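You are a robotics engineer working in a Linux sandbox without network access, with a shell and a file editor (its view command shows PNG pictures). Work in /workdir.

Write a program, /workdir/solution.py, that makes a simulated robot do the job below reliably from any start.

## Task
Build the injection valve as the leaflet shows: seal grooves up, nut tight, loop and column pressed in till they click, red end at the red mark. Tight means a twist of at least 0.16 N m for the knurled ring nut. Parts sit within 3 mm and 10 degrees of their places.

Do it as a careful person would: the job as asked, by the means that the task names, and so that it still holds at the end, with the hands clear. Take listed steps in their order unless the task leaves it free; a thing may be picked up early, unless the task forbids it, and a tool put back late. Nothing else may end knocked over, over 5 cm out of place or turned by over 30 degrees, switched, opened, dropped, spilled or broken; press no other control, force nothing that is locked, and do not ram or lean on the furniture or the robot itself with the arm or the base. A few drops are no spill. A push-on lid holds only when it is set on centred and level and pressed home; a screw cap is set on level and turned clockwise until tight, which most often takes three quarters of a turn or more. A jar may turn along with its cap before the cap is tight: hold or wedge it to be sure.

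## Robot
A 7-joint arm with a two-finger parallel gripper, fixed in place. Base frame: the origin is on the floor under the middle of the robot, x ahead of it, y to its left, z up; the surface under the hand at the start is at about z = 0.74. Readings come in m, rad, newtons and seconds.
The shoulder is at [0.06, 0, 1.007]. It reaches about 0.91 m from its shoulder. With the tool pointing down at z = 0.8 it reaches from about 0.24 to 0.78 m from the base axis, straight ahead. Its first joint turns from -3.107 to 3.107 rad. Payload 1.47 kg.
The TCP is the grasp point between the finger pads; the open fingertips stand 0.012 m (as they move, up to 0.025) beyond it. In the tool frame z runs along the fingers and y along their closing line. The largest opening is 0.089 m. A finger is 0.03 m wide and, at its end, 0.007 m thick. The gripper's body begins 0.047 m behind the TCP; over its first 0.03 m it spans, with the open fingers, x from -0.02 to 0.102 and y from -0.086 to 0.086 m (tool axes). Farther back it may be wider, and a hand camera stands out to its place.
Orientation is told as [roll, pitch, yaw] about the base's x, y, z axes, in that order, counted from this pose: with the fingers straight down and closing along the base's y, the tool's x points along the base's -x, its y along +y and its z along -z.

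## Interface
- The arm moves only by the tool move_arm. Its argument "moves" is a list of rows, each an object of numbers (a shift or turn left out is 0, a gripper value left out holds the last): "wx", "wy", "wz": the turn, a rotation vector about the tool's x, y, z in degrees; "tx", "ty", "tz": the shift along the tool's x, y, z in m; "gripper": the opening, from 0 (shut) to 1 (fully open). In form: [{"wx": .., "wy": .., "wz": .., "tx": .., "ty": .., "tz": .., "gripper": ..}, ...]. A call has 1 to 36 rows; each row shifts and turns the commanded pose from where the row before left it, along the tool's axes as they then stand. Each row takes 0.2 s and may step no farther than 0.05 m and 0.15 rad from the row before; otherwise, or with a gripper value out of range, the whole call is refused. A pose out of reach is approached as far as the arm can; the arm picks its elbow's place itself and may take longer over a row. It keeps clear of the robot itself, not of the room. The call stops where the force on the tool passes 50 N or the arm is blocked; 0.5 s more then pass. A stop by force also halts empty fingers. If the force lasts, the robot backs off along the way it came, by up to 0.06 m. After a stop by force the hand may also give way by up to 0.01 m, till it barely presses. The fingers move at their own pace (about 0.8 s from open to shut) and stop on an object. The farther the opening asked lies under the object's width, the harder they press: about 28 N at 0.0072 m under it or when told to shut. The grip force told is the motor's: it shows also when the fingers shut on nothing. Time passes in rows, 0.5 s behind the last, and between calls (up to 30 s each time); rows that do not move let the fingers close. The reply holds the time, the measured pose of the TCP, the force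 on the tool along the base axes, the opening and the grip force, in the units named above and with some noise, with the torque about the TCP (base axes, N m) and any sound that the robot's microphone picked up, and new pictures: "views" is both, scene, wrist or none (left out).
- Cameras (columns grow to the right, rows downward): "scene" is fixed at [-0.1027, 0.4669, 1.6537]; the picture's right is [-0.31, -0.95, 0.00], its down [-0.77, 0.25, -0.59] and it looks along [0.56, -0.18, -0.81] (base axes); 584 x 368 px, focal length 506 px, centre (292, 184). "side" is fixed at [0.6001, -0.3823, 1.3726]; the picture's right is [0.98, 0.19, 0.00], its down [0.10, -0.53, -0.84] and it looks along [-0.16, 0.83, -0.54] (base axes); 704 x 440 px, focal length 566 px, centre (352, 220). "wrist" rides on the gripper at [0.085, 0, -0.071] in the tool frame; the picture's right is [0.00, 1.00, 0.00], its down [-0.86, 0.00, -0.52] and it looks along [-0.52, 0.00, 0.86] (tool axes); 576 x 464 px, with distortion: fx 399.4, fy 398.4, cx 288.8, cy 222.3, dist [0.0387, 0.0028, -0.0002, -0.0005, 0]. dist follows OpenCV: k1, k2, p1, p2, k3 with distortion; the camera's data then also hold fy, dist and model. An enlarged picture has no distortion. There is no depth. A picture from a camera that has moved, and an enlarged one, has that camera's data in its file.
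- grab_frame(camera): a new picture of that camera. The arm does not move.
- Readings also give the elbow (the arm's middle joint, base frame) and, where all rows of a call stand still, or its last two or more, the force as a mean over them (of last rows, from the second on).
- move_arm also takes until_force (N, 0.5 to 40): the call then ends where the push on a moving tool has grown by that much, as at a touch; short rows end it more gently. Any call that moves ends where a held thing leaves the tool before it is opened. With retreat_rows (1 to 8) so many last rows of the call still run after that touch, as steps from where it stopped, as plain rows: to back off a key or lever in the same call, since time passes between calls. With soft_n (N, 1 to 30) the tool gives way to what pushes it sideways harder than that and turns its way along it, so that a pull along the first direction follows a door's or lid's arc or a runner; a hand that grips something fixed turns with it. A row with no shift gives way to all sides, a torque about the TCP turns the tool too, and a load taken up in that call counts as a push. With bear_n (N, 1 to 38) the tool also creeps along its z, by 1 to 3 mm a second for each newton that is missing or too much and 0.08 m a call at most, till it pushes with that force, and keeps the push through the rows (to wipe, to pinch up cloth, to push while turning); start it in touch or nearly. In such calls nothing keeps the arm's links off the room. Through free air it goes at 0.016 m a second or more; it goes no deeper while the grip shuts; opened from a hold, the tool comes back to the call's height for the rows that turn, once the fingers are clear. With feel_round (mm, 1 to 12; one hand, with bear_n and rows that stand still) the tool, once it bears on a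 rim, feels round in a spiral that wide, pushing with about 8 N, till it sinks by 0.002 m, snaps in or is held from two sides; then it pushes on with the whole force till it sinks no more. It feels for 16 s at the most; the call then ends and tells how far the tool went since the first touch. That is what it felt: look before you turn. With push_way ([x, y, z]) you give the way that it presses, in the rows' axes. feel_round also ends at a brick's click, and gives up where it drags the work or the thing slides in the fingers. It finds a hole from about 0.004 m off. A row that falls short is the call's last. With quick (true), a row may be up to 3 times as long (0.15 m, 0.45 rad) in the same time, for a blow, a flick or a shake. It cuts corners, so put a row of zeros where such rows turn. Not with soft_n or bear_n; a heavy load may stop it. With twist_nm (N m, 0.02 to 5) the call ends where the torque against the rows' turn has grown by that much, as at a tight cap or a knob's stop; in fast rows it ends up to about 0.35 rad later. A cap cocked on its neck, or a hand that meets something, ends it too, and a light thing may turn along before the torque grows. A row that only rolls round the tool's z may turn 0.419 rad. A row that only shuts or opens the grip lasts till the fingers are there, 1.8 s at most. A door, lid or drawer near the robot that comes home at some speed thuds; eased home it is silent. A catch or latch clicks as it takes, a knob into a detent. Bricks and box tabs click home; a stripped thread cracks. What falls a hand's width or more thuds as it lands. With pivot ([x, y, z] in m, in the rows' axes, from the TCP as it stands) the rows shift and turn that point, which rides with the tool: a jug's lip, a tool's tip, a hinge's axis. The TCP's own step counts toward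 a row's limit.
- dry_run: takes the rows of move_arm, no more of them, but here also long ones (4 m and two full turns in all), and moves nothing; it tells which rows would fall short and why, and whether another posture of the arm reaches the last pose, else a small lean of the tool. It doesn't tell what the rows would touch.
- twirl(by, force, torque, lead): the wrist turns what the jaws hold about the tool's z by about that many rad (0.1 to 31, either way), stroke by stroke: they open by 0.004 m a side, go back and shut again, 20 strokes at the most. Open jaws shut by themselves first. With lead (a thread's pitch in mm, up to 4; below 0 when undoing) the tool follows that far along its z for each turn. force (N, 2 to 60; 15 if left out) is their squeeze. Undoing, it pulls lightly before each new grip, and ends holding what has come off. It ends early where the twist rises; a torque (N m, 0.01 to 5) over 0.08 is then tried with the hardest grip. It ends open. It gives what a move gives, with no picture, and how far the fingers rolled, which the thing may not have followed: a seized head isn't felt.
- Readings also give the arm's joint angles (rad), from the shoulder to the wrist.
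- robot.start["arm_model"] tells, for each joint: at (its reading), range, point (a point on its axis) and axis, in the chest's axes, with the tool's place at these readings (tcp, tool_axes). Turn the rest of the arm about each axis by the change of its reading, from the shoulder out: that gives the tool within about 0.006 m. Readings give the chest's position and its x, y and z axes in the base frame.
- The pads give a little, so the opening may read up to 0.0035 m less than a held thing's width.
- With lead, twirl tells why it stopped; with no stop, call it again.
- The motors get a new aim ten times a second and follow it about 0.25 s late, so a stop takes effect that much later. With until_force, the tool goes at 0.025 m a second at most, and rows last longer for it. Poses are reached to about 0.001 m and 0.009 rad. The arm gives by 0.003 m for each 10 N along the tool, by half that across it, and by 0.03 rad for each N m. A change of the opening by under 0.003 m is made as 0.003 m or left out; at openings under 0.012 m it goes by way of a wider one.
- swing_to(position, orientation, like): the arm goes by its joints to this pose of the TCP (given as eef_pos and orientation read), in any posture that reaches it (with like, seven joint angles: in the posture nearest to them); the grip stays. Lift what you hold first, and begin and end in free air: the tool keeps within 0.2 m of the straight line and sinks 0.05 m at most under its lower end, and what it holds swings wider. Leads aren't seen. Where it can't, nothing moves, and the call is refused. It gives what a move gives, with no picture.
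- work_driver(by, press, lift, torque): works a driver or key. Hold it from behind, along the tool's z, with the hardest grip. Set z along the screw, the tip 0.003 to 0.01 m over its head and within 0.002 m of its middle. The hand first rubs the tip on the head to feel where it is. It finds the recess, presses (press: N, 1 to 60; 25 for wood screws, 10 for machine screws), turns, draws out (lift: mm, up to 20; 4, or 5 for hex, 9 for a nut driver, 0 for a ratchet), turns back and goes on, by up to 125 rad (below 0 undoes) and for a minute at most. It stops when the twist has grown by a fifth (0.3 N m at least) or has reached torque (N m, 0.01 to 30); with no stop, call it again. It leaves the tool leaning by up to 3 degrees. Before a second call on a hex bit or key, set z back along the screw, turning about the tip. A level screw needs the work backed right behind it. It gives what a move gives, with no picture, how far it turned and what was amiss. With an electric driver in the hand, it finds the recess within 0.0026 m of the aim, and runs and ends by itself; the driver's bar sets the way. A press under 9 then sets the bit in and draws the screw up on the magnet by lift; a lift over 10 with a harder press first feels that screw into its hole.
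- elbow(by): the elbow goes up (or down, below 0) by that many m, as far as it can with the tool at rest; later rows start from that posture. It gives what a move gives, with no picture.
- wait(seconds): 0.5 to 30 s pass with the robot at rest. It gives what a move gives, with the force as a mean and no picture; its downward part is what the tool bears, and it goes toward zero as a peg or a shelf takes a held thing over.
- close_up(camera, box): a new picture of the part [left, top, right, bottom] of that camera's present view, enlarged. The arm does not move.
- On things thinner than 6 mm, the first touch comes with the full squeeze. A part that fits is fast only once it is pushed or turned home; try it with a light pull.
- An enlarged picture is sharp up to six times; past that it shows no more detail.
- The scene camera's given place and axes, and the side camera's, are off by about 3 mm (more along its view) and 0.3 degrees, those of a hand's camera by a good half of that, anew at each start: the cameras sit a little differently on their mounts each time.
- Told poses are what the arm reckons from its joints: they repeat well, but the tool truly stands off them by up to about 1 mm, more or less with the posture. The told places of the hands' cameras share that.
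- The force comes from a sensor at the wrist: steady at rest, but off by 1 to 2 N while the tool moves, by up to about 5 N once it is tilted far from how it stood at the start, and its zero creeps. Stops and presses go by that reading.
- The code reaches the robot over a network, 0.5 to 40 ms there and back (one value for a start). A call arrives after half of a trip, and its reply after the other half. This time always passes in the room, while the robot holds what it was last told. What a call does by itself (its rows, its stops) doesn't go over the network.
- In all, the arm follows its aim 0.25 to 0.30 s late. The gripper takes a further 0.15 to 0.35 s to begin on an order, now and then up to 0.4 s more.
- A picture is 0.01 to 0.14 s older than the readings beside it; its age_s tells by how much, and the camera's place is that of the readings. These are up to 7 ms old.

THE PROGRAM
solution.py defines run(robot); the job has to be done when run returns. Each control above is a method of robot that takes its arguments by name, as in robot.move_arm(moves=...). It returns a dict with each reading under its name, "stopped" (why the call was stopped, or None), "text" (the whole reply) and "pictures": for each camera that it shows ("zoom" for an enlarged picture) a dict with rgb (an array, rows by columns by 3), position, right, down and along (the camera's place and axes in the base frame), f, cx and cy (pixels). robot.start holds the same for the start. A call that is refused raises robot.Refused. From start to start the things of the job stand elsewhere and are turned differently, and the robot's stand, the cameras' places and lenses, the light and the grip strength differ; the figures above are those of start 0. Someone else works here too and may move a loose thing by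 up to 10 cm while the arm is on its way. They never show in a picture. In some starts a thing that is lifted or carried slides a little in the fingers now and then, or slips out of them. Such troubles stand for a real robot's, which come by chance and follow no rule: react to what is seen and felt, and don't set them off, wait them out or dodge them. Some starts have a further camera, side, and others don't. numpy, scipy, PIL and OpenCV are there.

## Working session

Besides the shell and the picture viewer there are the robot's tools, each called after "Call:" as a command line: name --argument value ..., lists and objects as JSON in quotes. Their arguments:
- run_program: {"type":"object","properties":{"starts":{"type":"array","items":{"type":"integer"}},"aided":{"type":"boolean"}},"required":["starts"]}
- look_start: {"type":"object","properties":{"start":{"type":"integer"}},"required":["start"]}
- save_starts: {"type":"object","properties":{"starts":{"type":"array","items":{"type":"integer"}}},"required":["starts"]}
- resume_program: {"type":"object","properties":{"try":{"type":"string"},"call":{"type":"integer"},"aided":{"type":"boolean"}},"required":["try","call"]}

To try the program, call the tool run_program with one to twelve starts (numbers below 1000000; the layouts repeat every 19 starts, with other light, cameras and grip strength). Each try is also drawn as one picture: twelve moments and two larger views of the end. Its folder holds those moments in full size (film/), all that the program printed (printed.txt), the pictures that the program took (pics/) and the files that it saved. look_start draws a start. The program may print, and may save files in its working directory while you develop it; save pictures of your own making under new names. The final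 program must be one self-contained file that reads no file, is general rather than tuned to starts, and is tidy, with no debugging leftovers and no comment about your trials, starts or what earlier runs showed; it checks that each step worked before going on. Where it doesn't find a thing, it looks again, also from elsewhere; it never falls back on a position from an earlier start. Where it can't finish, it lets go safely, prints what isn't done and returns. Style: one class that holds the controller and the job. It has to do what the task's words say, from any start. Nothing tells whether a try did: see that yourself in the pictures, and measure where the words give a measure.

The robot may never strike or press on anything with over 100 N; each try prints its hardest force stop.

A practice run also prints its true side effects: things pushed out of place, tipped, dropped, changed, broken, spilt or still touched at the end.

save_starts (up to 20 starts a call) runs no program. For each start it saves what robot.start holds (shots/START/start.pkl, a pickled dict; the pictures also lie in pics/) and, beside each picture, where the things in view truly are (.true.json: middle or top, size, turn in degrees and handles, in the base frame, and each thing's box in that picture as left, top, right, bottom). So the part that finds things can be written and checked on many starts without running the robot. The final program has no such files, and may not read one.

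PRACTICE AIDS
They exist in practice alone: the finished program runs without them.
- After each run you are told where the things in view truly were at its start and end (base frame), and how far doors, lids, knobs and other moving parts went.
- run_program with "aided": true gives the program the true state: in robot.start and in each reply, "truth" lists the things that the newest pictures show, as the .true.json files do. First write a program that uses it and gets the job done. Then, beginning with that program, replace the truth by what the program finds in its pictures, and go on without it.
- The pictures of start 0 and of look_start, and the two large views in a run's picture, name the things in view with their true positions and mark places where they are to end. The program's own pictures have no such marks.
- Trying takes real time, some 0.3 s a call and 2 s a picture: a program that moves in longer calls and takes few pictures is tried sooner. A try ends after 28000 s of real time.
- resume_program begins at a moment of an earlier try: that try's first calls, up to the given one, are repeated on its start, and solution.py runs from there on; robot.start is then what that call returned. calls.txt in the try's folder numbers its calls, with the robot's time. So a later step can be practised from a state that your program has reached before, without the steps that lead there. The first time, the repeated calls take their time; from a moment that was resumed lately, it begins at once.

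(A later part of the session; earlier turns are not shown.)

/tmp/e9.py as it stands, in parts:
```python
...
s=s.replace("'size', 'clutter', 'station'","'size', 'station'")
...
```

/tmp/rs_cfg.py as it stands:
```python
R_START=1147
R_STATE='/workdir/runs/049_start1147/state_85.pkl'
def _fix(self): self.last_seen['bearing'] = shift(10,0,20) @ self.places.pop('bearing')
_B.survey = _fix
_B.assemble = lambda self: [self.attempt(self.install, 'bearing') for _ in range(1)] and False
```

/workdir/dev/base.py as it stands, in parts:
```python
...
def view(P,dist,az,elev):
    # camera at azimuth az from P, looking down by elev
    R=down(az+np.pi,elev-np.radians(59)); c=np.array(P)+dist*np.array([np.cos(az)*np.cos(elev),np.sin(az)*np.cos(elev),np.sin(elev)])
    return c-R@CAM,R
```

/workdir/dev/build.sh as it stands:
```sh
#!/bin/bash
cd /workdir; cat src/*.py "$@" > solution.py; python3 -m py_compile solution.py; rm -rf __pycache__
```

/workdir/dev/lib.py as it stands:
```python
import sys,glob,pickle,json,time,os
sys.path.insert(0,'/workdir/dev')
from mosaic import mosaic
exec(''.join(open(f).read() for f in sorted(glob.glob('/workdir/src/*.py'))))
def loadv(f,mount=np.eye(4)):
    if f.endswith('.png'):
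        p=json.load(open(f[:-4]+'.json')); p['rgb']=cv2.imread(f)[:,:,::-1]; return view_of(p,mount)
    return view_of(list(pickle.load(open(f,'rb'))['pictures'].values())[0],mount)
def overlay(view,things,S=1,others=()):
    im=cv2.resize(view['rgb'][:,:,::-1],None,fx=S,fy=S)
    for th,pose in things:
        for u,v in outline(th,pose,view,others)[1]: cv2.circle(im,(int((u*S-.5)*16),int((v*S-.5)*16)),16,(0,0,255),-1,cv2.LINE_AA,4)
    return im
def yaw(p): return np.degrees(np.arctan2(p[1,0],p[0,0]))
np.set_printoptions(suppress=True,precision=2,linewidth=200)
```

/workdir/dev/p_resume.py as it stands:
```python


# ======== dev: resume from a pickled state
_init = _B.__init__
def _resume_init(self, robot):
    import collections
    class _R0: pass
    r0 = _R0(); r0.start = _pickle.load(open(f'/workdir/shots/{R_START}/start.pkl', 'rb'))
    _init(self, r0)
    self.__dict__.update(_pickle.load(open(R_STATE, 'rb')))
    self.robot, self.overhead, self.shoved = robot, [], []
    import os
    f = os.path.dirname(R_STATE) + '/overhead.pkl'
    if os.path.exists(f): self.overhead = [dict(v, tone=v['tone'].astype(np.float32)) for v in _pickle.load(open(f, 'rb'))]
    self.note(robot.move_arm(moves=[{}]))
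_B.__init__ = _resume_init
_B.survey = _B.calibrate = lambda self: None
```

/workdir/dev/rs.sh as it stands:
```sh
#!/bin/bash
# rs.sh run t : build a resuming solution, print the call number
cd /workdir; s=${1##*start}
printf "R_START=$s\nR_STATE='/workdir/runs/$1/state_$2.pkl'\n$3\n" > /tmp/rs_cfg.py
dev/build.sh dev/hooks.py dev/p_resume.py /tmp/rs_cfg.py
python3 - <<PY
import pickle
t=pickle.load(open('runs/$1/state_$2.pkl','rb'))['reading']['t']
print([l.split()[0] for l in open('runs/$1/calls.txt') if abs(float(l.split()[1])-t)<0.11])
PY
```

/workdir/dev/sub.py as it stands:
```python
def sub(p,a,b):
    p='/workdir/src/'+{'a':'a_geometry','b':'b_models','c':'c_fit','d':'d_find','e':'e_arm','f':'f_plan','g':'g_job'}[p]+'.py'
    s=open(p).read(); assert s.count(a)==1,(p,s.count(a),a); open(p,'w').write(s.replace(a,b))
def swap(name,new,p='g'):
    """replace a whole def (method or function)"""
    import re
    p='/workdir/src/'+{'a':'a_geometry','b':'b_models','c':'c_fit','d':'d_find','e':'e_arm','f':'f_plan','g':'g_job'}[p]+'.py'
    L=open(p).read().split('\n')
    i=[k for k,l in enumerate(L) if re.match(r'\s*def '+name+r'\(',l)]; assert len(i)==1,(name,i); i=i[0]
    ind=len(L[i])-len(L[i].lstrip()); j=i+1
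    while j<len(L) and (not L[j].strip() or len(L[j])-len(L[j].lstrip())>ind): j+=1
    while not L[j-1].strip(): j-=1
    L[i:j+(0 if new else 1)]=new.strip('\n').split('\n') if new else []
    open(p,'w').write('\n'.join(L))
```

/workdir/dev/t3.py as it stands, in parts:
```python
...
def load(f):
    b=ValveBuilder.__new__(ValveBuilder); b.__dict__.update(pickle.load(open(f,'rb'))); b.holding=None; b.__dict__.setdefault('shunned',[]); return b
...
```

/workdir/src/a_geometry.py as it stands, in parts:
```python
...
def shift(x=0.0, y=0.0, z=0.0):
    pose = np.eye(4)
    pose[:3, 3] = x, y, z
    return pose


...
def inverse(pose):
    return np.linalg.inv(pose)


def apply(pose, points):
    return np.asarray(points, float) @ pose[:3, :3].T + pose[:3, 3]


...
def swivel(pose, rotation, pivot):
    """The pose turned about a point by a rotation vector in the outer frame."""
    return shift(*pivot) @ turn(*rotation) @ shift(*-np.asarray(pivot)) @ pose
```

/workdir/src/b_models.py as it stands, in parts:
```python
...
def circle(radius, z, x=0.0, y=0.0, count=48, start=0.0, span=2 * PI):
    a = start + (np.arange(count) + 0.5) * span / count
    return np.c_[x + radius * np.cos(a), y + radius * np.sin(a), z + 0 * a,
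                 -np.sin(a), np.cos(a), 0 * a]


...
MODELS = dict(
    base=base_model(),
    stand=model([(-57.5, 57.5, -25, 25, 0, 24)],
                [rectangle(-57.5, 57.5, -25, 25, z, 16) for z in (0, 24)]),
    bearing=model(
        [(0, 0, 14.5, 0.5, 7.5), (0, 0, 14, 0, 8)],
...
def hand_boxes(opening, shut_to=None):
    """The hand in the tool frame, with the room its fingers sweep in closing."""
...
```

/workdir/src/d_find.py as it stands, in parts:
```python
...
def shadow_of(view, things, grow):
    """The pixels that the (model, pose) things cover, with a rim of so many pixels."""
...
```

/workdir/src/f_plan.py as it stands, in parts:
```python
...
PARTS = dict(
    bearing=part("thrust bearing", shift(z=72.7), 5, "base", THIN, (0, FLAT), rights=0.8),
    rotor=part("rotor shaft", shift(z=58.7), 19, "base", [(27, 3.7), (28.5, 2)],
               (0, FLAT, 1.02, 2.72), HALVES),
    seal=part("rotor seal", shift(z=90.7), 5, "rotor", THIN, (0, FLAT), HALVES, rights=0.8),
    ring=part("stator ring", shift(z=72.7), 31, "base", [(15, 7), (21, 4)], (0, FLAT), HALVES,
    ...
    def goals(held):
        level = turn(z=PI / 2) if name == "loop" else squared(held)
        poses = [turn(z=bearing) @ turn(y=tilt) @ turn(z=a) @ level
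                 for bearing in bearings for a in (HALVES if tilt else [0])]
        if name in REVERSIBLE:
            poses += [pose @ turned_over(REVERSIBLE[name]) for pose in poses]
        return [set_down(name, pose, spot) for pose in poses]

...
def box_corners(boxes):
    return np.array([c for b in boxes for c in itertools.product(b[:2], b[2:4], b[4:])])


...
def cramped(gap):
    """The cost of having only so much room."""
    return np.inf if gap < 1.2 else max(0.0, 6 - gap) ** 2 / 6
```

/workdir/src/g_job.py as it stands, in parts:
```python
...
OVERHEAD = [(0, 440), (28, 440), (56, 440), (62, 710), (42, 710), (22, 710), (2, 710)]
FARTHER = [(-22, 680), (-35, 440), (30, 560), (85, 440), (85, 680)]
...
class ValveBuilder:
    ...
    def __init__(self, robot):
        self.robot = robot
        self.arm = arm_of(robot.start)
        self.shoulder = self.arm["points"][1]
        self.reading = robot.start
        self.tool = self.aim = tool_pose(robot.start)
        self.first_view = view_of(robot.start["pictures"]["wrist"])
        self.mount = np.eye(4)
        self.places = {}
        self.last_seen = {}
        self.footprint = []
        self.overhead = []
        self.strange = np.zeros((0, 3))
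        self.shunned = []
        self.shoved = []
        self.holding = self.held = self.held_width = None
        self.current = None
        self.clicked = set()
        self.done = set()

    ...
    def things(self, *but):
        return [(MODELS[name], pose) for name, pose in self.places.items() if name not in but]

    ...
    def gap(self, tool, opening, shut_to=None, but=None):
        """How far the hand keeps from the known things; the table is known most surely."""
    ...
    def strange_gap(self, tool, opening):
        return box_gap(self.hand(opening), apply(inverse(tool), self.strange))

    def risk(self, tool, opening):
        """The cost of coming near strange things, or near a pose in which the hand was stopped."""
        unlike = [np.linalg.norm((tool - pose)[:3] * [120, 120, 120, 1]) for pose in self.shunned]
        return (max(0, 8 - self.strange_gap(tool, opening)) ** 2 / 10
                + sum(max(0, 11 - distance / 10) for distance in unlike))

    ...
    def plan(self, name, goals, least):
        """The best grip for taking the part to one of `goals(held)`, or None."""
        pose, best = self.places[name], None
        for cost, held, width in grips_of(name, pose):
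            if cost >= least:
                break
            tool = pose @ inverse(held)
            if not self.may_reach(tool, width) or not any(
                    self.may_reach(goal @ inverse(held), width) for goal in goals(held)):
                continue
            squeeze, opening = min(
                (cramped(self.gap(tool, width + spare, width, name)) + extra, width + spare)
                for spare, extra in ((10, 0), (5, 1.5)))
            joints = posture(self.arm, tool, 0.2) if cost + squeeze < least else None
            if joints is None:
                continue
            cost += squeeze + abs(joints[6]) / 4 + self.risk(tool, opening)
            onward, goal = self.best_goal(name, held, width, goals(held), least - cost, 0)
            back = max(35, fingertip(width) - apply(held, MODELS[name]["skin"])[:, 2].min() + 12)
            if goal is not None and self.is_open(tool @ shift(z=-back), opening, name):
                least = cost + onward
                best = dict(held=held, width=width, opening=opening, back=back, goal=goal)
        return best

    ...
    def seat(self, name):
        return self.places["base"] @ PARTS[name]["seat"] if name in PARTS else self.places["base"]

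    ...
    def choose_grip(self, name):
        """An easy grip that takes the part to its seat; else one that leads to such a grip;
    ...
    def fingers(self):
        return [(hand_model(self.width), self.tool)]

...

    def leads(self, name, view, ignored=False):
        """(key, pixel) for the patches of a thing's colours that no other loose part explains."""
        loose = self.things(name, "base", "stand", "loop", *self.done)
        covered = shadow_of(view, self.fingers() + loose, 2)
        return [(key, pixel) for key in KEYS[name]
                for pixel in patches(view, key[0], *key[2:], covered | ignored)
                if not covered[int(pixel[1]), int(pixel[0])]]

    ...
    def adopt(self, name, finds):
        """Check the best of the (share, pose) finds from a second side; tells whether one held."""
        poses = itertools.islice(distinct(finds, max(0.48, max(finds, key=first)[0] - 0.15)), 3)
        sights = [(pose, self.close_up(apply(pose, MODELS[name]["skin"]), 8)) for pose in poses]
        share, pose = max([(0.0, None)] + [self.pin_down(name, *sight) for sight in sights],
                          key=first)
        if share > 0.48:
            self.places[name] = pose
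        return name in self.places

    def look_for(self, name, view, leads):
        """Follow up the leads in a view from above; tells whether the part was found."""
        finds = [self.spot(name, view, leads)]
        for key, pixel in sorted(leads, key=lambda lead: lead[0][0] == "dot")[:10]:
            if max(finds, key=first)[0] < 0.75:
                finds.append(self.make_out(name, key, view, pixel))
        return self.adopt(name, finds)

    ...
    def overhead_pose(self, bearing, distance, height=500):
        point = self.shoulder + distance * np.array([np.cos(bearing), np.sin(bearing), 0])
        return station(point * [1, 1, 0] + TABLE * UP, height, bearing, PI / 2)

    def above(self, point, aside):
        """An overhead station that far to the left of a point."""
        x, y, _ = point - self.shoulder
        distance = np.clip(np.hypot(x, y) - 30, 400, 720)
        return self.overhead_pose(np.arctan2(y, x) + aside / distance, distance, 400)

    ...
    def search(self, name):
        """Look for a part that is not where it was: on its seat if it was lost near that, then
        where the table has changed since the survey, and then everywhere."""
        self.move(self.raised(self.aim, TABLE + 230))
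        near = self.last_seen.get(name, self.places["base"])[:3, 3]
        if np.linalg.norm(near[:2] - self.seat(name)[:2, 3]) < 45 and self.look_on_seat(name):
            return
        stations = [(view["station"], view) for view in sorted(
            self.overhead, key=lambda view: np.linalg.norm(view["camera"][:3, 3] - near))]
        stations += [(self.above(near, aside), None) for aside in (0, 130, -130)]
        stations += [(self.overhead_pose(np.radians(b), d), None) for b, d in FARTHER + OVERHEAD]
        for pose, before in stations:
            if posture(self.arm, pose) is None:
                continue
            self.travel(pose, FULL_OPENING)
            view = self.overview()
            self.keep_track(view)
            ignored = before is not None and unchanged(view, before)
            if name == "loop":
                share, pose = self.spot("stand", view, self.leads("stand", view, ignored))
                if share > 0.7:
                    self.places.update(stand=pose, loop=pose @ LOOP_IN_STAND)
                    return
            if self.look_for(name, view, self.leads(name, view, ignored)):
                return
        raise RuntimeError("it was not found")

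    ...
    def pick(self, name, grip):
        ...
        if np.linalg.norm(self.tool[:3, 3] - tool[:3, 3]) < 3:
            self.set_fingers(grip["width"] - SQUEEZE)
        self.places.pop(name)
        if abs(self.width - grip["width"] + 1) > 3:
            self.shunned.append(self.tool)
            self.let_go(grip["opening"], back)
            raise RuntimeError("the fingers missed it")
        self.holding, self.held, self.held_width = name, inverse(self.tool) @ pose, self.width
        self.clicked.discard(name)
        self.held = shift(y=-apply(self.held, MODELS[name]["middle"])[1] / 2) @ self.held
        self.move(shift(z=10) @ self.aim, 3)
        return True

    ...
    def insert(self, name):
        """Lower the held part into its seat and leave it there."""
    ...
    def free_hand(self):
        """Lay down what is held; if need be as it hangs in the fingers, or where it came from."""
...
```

```bash
cd /workdir && python3 - <<'EOF'
import sys; sys.path.insert(0,'/workdir/dev')
from sub import *
sub('g','''    def leads(self, name, view, ignored=False):
        """(key, pixel) for the patches of a thing's colours that no other loose part explains."""
        loose = self.things(name, "base", "stand", "loop", *self.done)
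        covered = shadow_of(view, self.fingers() + loose, 2)
''','''    def leads(self, name, view, ignored=False, stacked=False):
        """(key, pixel) for the patches of a thing's colours that no other loose part explains.
        A thing that may be stacked on other parts is looked for on those too."""
        bare = {name, "base", "stand", *self.done} | (set(PARTS) - {"loop"} if stacked else set())
        loose = self.things("loop" if name == "stand" else None, *bare)
        covered = shadow_of(view, self.fingers() + loose, 2)
''')
sub('g','''        """Check the best of the (share, pose) finds from a second side; tells whether one held."""
''','''        """Check the best of the (share, pose) finds from a second side; tells whether one held.
        A find that has led to no grip several times over is passed by."""
''')
sub('g','''        if share > 0.48:
            self.places[name] = pose
        return name in self.places
''','''        if share > 0.48:
            middle = apply(pose, MODELS[name]["middle"])
            if sum(np.linalg.norm(middle - before) < 15 for before in self.adopted) < 3:
                self.adopted.append(middle)
                self.places[name] = pose
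        return name in self.places
''')
sub('g','''        self.shoved = []
''','''        self.shoved = []
        self.adopted = []
''')
sub('g','''        self.clicked.discard(name)
''','''        self.clicked.discard(name)
        self.adopted.clear()
''')
sub('g','''        stations = [(view["station"], view) for view in sorted(
            self.overhead, key=lambda view: np.linalg.norm(view["camera"][:3, 3] - near))]
        stations += [(self.above(near, aside), None) for aside in (0, 130, -130)]
        stations += [(self.overhead_pose(np.radians(b), d), None) for b, d in FARTHER + OVERHEAD]
        for pose, before in stations:
''','''        stations = [(view["station"], view, False) for view in sorted(
            self.overhead, key=lambda view: np.linalg.norm(view["camera"][:3, 3] - near))]
        stations += [(self.above(near, aside), None, aside >= 0) for aside in (0, -130, 130)]
        stations += [(self.overhead_pose(np.radians(bearing), distance), None, False)
                     for bearing, distance in FARTHER + OVERHEAD]
        for pose, before, stacked in stations:
''')
sub('g','''            if self.look_for(name, view, self.leads(name, view, ignored)):
                return
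        raise''','''            if self.look_for(name, view, self.leads(name, view, ignored, stacked)):
                return
        self.adopted.clear()
        raise''')
EOF
sed -i 's/self.robot, self.overhead, self.shoved = robot, \[\], \[\]/self.robot, self.overhead, self.shoved, self.adopted = robot, [], [], []/' dev/p_resume.py
dev/rs.sh 049_start1147 85 "def _fix(self): self.last_seen['bearing'] = shift(10,0,20) @ self.places.pop('bearing')\n_B.survey = _fix\n_B.assemble = lambda self: [self.attempt(self.install, n) and self.done.add(n) for n in ('bearing','rotor','seal')] and False"
```

```text
['69', '70']
```

Call:
resume_program --try "048_start1147" --call 80 --aided true

```text
start 1147: the program ran to its end; ended at 248 s after 109 calls; force stops 0; side effects: none; picture: runs/053_start1147/film.png
truly, at the start (base frame, m): thrust bearing middle [0.165, 0.41, 0.744], turned 1.0 degrees; rotor shaft middle [0.416, 0.573, 0.759], turned -28.0 degrees; rotor seal middle [0.228, 0.398, 0.744], turned 128.0 degrees; stator ring middle [0.468, 0.528, 0.753], turned 39.0 degrees; stator middle [0.286, 0.42, 0.751], turned 142.0 degrees; waste vial middle [0.547, 0.597, 0.764], turned -102.0 degrees; knurled ring nut middle [0.469, 0.336, 0.765], turned -60.0 degrees; sample loop middle [0.376, 0.653, 0.788], turned -24.0 degrees; trap column middle [0.535, 0.469, 0.747], turned 124.0 degrees; yellow stopcock middle [0.609, 0.232, 0.775], turned -45.0 degrees; blue stopcock middle [0.64, 0.201, 0.775], turned -45.0 degrees; red stopcock middle [0.671, 0.17, 0.775], turned -45.0 degrees; blue sorbent cartridge middle [0.643, 0.266, 0.777], turned -45.0 degrees; yellow sorbent cartridge middle [0.674, 0.235, 0.777], turned -45.0 degrees
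truly, at the end (base frame, m): thrust bearing middle [0.358, 0.506, 0.817], turned 122.0 degrees; rotor shaft middle [0.357, 0.506, 0.818], turned -45.0 degrees; rotor seal middle [0.357, 0.506, 0.835], turned 135.0 degrees; stator ring middle [0.468, 0.528, 0.753], turned 39.0 degrees; stator middle [0.286, 0.42, 0.751], turned 142.0 degrees; waste vial middle [0.547, 0.597, 0.764], turned -102.0 degrees; knurled ring nut middle [0.469, 0.336, 0.765], turned -60.0 degrees; sample loop middle [0.376, 0.653, 0.788], turned -24.0 degrees; trap column middle [0.535, 0.469, 0.747], turned 124.0 degrees; valve parts stand middle [0.353, 0.664, 0.752], turned -24.0 degrees; blue sorbent cartridge middle [0.643, 0.266, 0.777], turned -45.0 degrees; valve leaflet middle [0.693, 0.728, 0.873], turned -48.0 degrees; yellow stopcock middle [0.609, 0.232, 0.775], turned -45.0 degrees; blue fraction tube middle [0.674, 0.298, 0.789], turned -45.0 degrees
Not fitted: stator ring, stator, ring nut, sample loop, trap column, waste vial
```

```bash
cd /workdir && grep -v "^   o\|BORE\|\]  F" runs/053_start1147/log.txt | cut -c1-170 | head -40; grep -v "^   o\|BORE" runs/049_start1140/log.txt | grep -n -B8 -A6 "missed it" | cut -c1-200; grep -n "missed it" -B14 runs/049_start1140/log.txt | grep " o" | cut -c1-120
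```

```text
[129] pin_down bearing -0.01 ERR[ 516.  -177.9   24.4] true y154.0 t180
[131] pin_down bearing 0.22 ERR[ 521.8 -173.3   22.5] true y154.0 t180
[147] pin_down bearing 0.27 ERR[ 693.9 -360.7   30.1] true y154.0 t180
[150] pin_down bearing 0.21 ERR[ 692.6 -376.9   18.5] true y154.0 t180
[159] pin_down bearing 0.91 ERR[-0.9 -0.   0.6] true y154.0 t180
[159 cpu12] search bearing [224.1 397.  748.6] y85.4 t0.0 up1.0 ERR[-0.9 -0.   0.6] true y154.0 t180
[159 cpu2] choose_grip bearing direct tilt -0>0 open 39 held [-0.   0.  28.7] y-15.0 t0.0
[177] measure_held held [-0.6 -0.5 28.5] y-15.0 t0.3 ERR[-1.1 -0.2  0.1] true y122.0 t180
[177] drift_of base [ 0.05 -0.05] yaw0.0
[185] inspect bearing [ 0.36 -0.13  0.  ] ERR[-1.4 -0.7 -0.4] true y122.0 t180
[185 cpu15] attempt === ('bearing',) True
[185 cpu1] choose_grip rotor direct tilt 0>0 open 39 held [ 0.   0.  51.2] y105.0 t0.0
[188] swing False j[ 0.7  0.4  0.5  1.4 -0.2  1.4  0.4]
[203] measure_held held [-0.8 -0.3 51.8] y105.0 t1.5 ERR[-0.9  0.  -0.8] true y-45.0 t1
[203] drift_of base [-0.01  0.04] yaw-0.0
[214] inspect rotor [ 0.32 -0.03  0.01] ERR[-0.8 -0.3 -0.8] true y-45.0 t0
[214 cpu3] attempt === ('rotor',) True
[214] choose_grip seal direct tilt 0>0 open 39 held [-0.   0.  28.7] y-60.0 t0.0
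[219] swing True j[ 1.1 -0.2  0.   2.   0.   1.3 -0. ]
[233] measure_held held [ 0.1 -0.7 28.9] y-59.8 t0.4 ERR[-0.9 -0.  -0.6] true y135.0 t0
[233] drift_of rotor [0.26 0.42] yaw0.2
[246] inspect seal [ 0.58 -0.12  0.01] ERR[-0.8 -0.1 -0.4] true y135.0 t0
[246 cpu2] attempt === ('seal',) True
Not fitted: stator ring, stator, ring nut, sample loop, trap column, waste vial
83-[386]  F[ 0.5  0.3 14.4] T[-0.01, 0.04, 0.01] w0.0 tool [393.1 469.1 941.2] y45.2 t0.9 :: 
84-[388]  F[ 1.4  1.9 18.7] T[-0.01, 0.01, 0.01] w0.0 tool [393.2 469.1 940.4] y45.2 t1.3 :: heard: snap
85-[390]  F[ 0.2  0.1 -0.2] T[-0.04, 0.02, 0.0] w0.0 tool [394.7 469.9 942.6] y45.2 t0.2 :: 
86-[392] inspect loop [0.74 0.39 0.02] ERR[ 0.9 -0.4  0. ] true y-46.0 t0
87-[392] press_home {'loop'} F[ 0.1 -0.1 -0.7] T[-0.02, 0.02, 0.0] w44.8 tool [394.4 469.7 979.6] y45.2 t0.1
88-[392 cpu2] attempt === ('loop',) True
89-[392 cpu3] choose_grip column direct tilt 0>-0 open 25 held [29.   0.  21.5] y-90.0 t90.0
90-[404]  F[-0.1 -0.1  0.1] T[0.01, 0.0, 0.01] w24.8 tool [622.6 242.6 783.6] y54.3 t0.3 :: stopped in row 7: FORCE
91:install column: the fingers missed it
92-[406 cpu3] attempt === ('column',) False
93-[414] pin_down column 0.78 ERR[ 0.4 -0.8 -0.4] true y54.0 t0
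94-[414] search column [638.4 265.2 746.6] y144.0 t90.0 up-0.0 ERR[ 0.4 -0.8 -0.4] true y54.0 t0
95-[414 cpu3] choose_grip column direct tilt 16>16 open 25 held [-36.9   0.   13.5] y-90.0 t74.0
96-[429]  F[-0.2  0.3 -1. ] T[-0.02, -0.04, -0.01] w15.9 part [317.6  28.9  17.4] y-171.1 t90.0 :: 
97-[436]  F[-0.1 -0.1 -0.7] T[-0.03, -0.02, 0.01] w15.9 part [ 91.9 -27.   83.2] y90.2 t89.9 :: 
180-   o91 loop 0.89 n176 [392.7 469.5 854.3] y-45.8 t0.4 d[-0.4 -0.6  0.4]
181-   o92 loop 0.89 n176 [392.8 469.6 854.6] y-45.8 t0.5 d[-0.4 -0.9  0.2]
182-   o93 loop 0.91 n179 [392.8 469.7 854.9] y-45.8 t0.5 d[-0.7 -0.5 -1.2]
186-[392 cpu3] choose_grip column direct tilt 0>-0 open 25 held [29.   0.  21.5] y-90.0 t90.0
187-   o94 column 0.88 n106 [638.6 266.1 747.4] y144.1 t89.2 d[0.1 0.1 0.1]
188-   o95 column 0.83 n100 [638.5 266.1 747.4] y144.0 t90.0 d[-0. -0.  0.]
```

```bash
cd /workdir && awk '$2>395 && $2<412' runs/049_start1140/calls.txt | tr '\n' ';'; ls runs/049_start1140/*.pkl runs/049_start1140/film; cat > dev/t_gap.py <<'EOF'
from t3 import *
os.chdir('/workdir')
b=load('runs/049_start1140/state_392.pkl')
g=b.choose_grip('column')
tool=b.places['column']@inverse(g['held'])
for z in (0,8,15,30):
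    t=shift(z=z)@tool
    print(z,t[:3,3],round(b.gap(t,g['opening'],g['width'],'column'),1),round(b.strange_gap(t,g['opening']),1))
im=np.full((800,800,3),255,np.uint8)
c=tool[:2,3]
def px(p): return (int(400-(p[1]-c[1])*3),int(400-(p[0]-c[0])*3))
for p in b.strange[np.argsort(b.strange[:,2])]:
    h=int(np.clip((p[2]-740)*2.2,0,255)); cv2.circle(im,px(p),4,(255-h,0,h),-1)
for p in apply(b.places['column'],MODELS['column']['skin']): cv2.circle(im,px(p),1,(0,160,0),-1)
for bx in hand_boxes(g['opening']):
    P=apply(tool,box_corners((bx,))); cv2.polylines(im,[cv2.convexHull(np.array([px(p) for p in P]))],True,(0,0,0),1)
    cv2.putText(im,str(int(P[:,2].min()-740)),px(P[0]),0,0.4,(0,0,0))
tr=json.load(open('shots/1140/pics/000_scene.true.json'))
tr=tr.get('things',tr) if isinstance(tr,dict) else tr
for t in tr:
    p=1000*np.array(t['centre'])
    if np.linalg.norm(p[:2]-c)<160:
        print(t['name'],p,t.get('size'),t.get('yaw')); cv2.circle(im,px(p),8,(0,140,255),2); cv2.putText(im,t['name'],px(p),0,0.4,(0,100,200))
cv2.imwrite('/tmp/g.png',im)
EOF
python3 dev/t_gap.py
```

```text
211 398.4 s move_arm;212 401.3 s move_arm;213 401.3 s close_up;214 402.4 s move_arm;215 404.2 s move_arm;216 404.9 s move_arm;217 406.2 s move_arm;218 408.3 s move_arm;219 411.3 s move_arm;220 411.3 s grab_frame;221 411.3 s close_up;222 411.6 s close_up;223 411.7 s close_up;runs/049_start1140/overhead.pkl
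runs/049_start1140/state_113.pkl
runs/049_start1140/state_146.pkl
runs/049_start1140/state_175.pkl
runs/049_start1140/state_204.pkl
runs/049_start1140/state_226.pkl
runs/049_start1140/state_352.pkl
runs/049_start1140/state_392.pkl
runs/049_start1140/state_406.pkl
runs/049_start1140/state_41.pkl
runs/049_start1140/state_457.pkl
runs/049_start1140/state_488.pkl
runs/049_start1140/state_492.pkl
runs/049_start1140/state_493.pkl
runs/049_start1140/state_82.pkl

runs/049_start1140/film:
00_0s.png
01_16s.png
02_39s.png
03_79s.png
04_100s.png
05_137s.png
06_162s.png
07_203s.png
08_242s.png
09_347s.png
10_436s.png
11_493s.png
0 [620.49 244.14 768.73] 7.7 1.3
8 [620.49 244.14 776.73] 15.7 1.3
15 [620.49 244.14 783.73] 22.7 1.7
30 [620.49 244.14 798.73] 37.7 4.9
knurled ring nut [501. 158. 765.] [0.056, 0.056, 0.05] -86.0
trap column [638. 266. 747.] [0.072, 0.016, 0.014] 54.0
```

View /tmp/g.png

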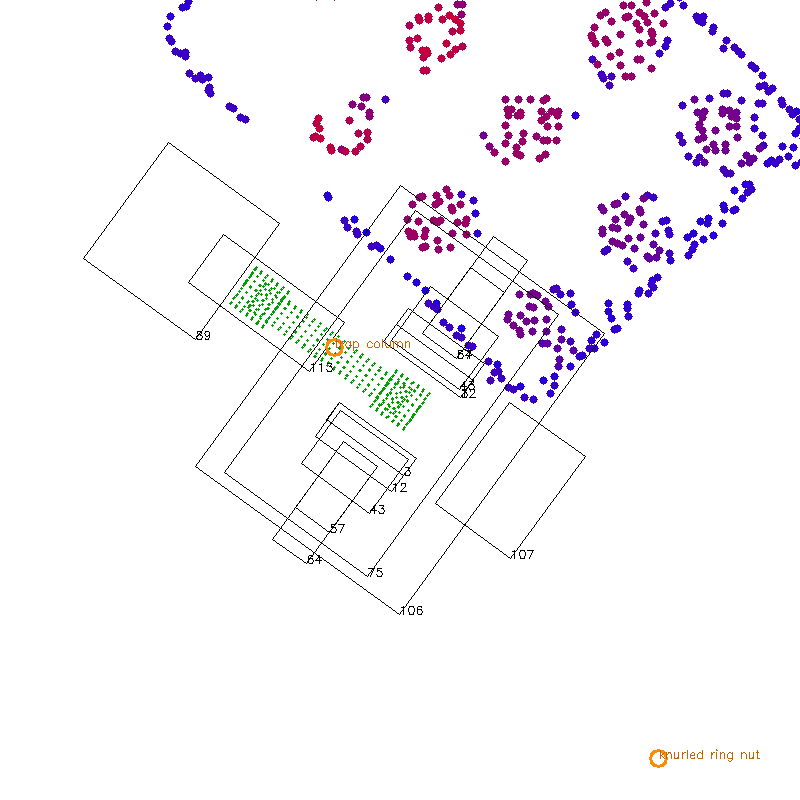

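```bash
cd /workdir && python3 - <<'EOF'
import sys; sys.path.insert(0,'/workdir/dev')
from sub import *
sub('g','''                (cramped(self.gap(tool, width + spare, width, name)) + extra, width + spare)
                for spare, extra in ((10, 0), (5, 1.5)))
''','''                (cramped(self.gap(tool, opening, width, name)) + self.risk(tool, opening) + extra,
                 opening) for opening, extra in ((width + 10, 0), (width + 5, 1.5)))
''')
sub('g','''            cost += squeeze + abs(joints[6]) / 4 + self.risk(tool, opening)
''','''            cost += squeeze + abs(joints[6]) / 4
''')
EOF
time python3 dev/t_gap.py; grep -n "tight" runs/048_start1148/printed.txt; awk '{printf "%s:%s:%s ", $1,$2,substr($4,1,5)}' runs/048_start1148/calls.txt | fold -w 200 | grep -n twirl
```

```text
0 [620.49 244.14 768.73] 7.7 3.2
8 [620.49 244.14 776.73] 15.7 3.8
15 [620.49 244.14 783.73] 22.7 3.8
30 [620.49 244.14 798.73] 37.7 5.7
knurled ring nut [501. 158. 765.] [0.056, 0.056, 0.05] -86.0
trap column [638. 266. 747.] [0.072, 0.016, 0.014] 54.0
1:install nut: it is not tight
13:263.3:close 164:265.2:move_ 165:268.0:move_ 166:310.9:twirl 167:357.4:twirl 168:358.1:move_ 169:363.5:move_ 170:365.1:move_ 171:366.6:move_ 172:366.6:close 173:366.8:close 174:369.1:move_ 175:373.6:sw
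14:ing 176:375.4:move_ 177:378.0:move_ 178:394.1:twirl 179:396.0:move_ 180:397.0:move_ 181:398.8:move_ 182:400.3:move_ 183:400.4:close 184:405.6:move_ 185:405.7:close 186:406.8:move_ 187:409.1:move_ 188:
real	0m2.014s
user	0m2.069s
sys	0m0.107s
```

```bash
cd /workdir && cat > solution.py <<'EOF'
def run(robot):
    def show(r):
        print([l for l in r["text"].split("\n") if not l.startswith(("t:", "orientation", "joint", "elbow", "chest"))], r["stopped"])
    show(robot.start)
    show(robot.twirl(by=12, force=25, torque=0.24, lead=2.0))
EOF
```

```text
(no output)
```

Call:
resume_program --try "048_start1148" --call 166 --aided true

```text
start 1148: the program ran to its end; ended at 348 s after 1 calls; force stops 0; side effects: none; picture: runs/054_start1148/film.png
truly, at the start (base frame, m): thrust bearing middle [0.688, 0.056, 0.744], turned -109.0 degrees; rotor shaft middle [0.59, 0.01, 0.759], turned 18.0 degrees; rotor seal middle [0.603, 0.317, 0.744], turned -166.0 degrees; stator ring middle [0.42, 0.24, 0.753], turned -139.0 degrees; stator middle [0.645, 0.216, 0.751], turned -101.0 degrees; waste vial middle [0.455, 0.039, 0.764], turned -64.0 degrees; knurled ring nut middle [0.446, -0.078, 0.765], turned -21.0 degrees; sample loop middle [0.741, 0.259, 0.788], turned -69.0 degrees; trap column middle [0.723, -0.006, 0.747], turned -147.0 degrees; yellow stopcock middle [0.544, -0.166, 0.775], turned -90.0 degrees; blue sorbent cartridge middle [0.593, -0.166, 0.777], turned -90.0 degrees; blue stopcock middle [0.544, -0.21, 0.775], turned -90.0 degrees; blue fraction tube middle [0.637, -0.166, 0.789], turned -90.0 degrees; yellow sorbent cartridge middle [0.593, -0.21, 0.777], turned -90.0 degrees; red stopcock middle [0.544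, -0.254, 0.775], turned -90.0 degrees; red fraction tube middle [0.637, -0.21, 0.789], turned -90.0 degrees
truly, at the end (base frame, m): thrust bearing middle [0.56, 0.205, 0.817], turned -77.0 degrees; rotor shaft middle [0.56, 0.205, 0.818], turned 89.0 degrees; rotor seal middle [0.56, 0.205, 0.835], turned -91.0 degrees; stator ring middle [0.56, 0.205, 0.826], turned -90.0 degrees; stator middle [0.56, 0.205, 0.85], turned -90.0 degrees; waste vial middle [0.455, 0.039, 0.764], turned -64.0 degrees; knurled ring nut middle [0.56, 0.205, 0.827], turned 34.0 degrees; sample loop middle [0.741, 0.259, 0.788], turned -69.0 degrees; trap column middle [0.723, -0.006, 0.747], turned -147.0 degrees; valve parts stand middle [0.732, 0.282, 0.752], turned -69.0 degrees; valve leaflet middle [0.928, 0.12, 0.873], turned -82.0 degrees; yellow stopcock middle [0.544, -0.166, 0.775], turned -90.0 degrees; blue sorbent cartridge middle [0.593, -0.166, 0.777], turned -90.0 degrees; blue fraction tube middle [0.637, -0.166, 0.789], turned -90.0 degrees; blue stopcock middle [0.544, -0.21, 0.775], turned -90.0 degrees; yellow sorbent cartridge middle [0.593, -0.21, 0.777], turned -90.0 degrees
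['eef_pos: [0.5603, 0.2058, 0.8529]', 'ft_force: [0.3, 0.5, -0.3]', 'mean force: [0.4, 0.61, -0.42]', 'torque: [-0.09, 0.05, 0.0]', 'width: 0.0696', 'finger_force: 0.0', 'fingers rolled: 12.008', 'strokes: 5'] None
['eef_pos: [0.5602, 0.2057, 0.851]', 'ft_force: [0.3, 0.4, -0.6]', 'mean force: [0.46, 0.54, -0.45]', 'torque: [-0.08, 0.04, 0.0]', 'width: 0.0696', 'finger_force: 0.0', 'fingers rolled: 6.301', 'strokes: 4', 'stopped: the twist at the wrist rose to the torque asked for'] the twist at the wrist rose to the torque asked for
```

```bash
cd /workdir && cat > dev/t_free.py <<'EOF'
from t3 import *
import collections
os.chdir('/workdir')
res=collections.Counter()
for run in ('049_start1142','049_start1140','049_start1148'):
    f=sorted(glob.glob(f'runs/{run}/state_*'),key=lambda s:int(s.split('_')[-1][:-4]))[1]
    b=load(f); done=[]
    for name in PARTS:
        g=b.choose_grip(name)
        origin=b.places.pop(name); b.last_seen[name]=origin
        for swing in (-1.5,-0.7,0.7,1.5):
            b.tool=b.aim=shift(z=45)@g['goal']@inverse(g['held'])
            b.holding,b.held_width=name,g['width']
            b.held=swivel(g['held'],swing*np.array([0,1.,0]),np.array([0,0,20.]))
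            b.move=lambda *a,**k:True
            got=[]
            b.put_down=lambda goals:got.append(goals.__name__)
            t=time.time(); b.free_hand()
            res[got[0] if got else 'NONE']+=1
            if not got or time.time()-t>8: print(run,name,swing,got,round(time.time()-t,1))
        b.holding=None
        b.places[name]=b.seat(name)
print(res)
EOF
time python3 dev/t_free.py
```

```text
Counter({'goals': 86, 'hanging': 22})
real	0m33.272s
user	0m32.784s
sys	0m0.122s
```

```bash
cd /workdir && dev/build.sh && grep -c "dev hooks" solution.py; awk 'length>100' solution.py | wc -l; python3 -c "import ast;ast.parse(open('solution.py').read())"; wc -l solution.py; cp solution.py /tmp/final_v2.py; rm -rf /tmp/src_bak15; cp -r src /tmp/src_bak15
```

```text
0
0
1897 solution.py
```

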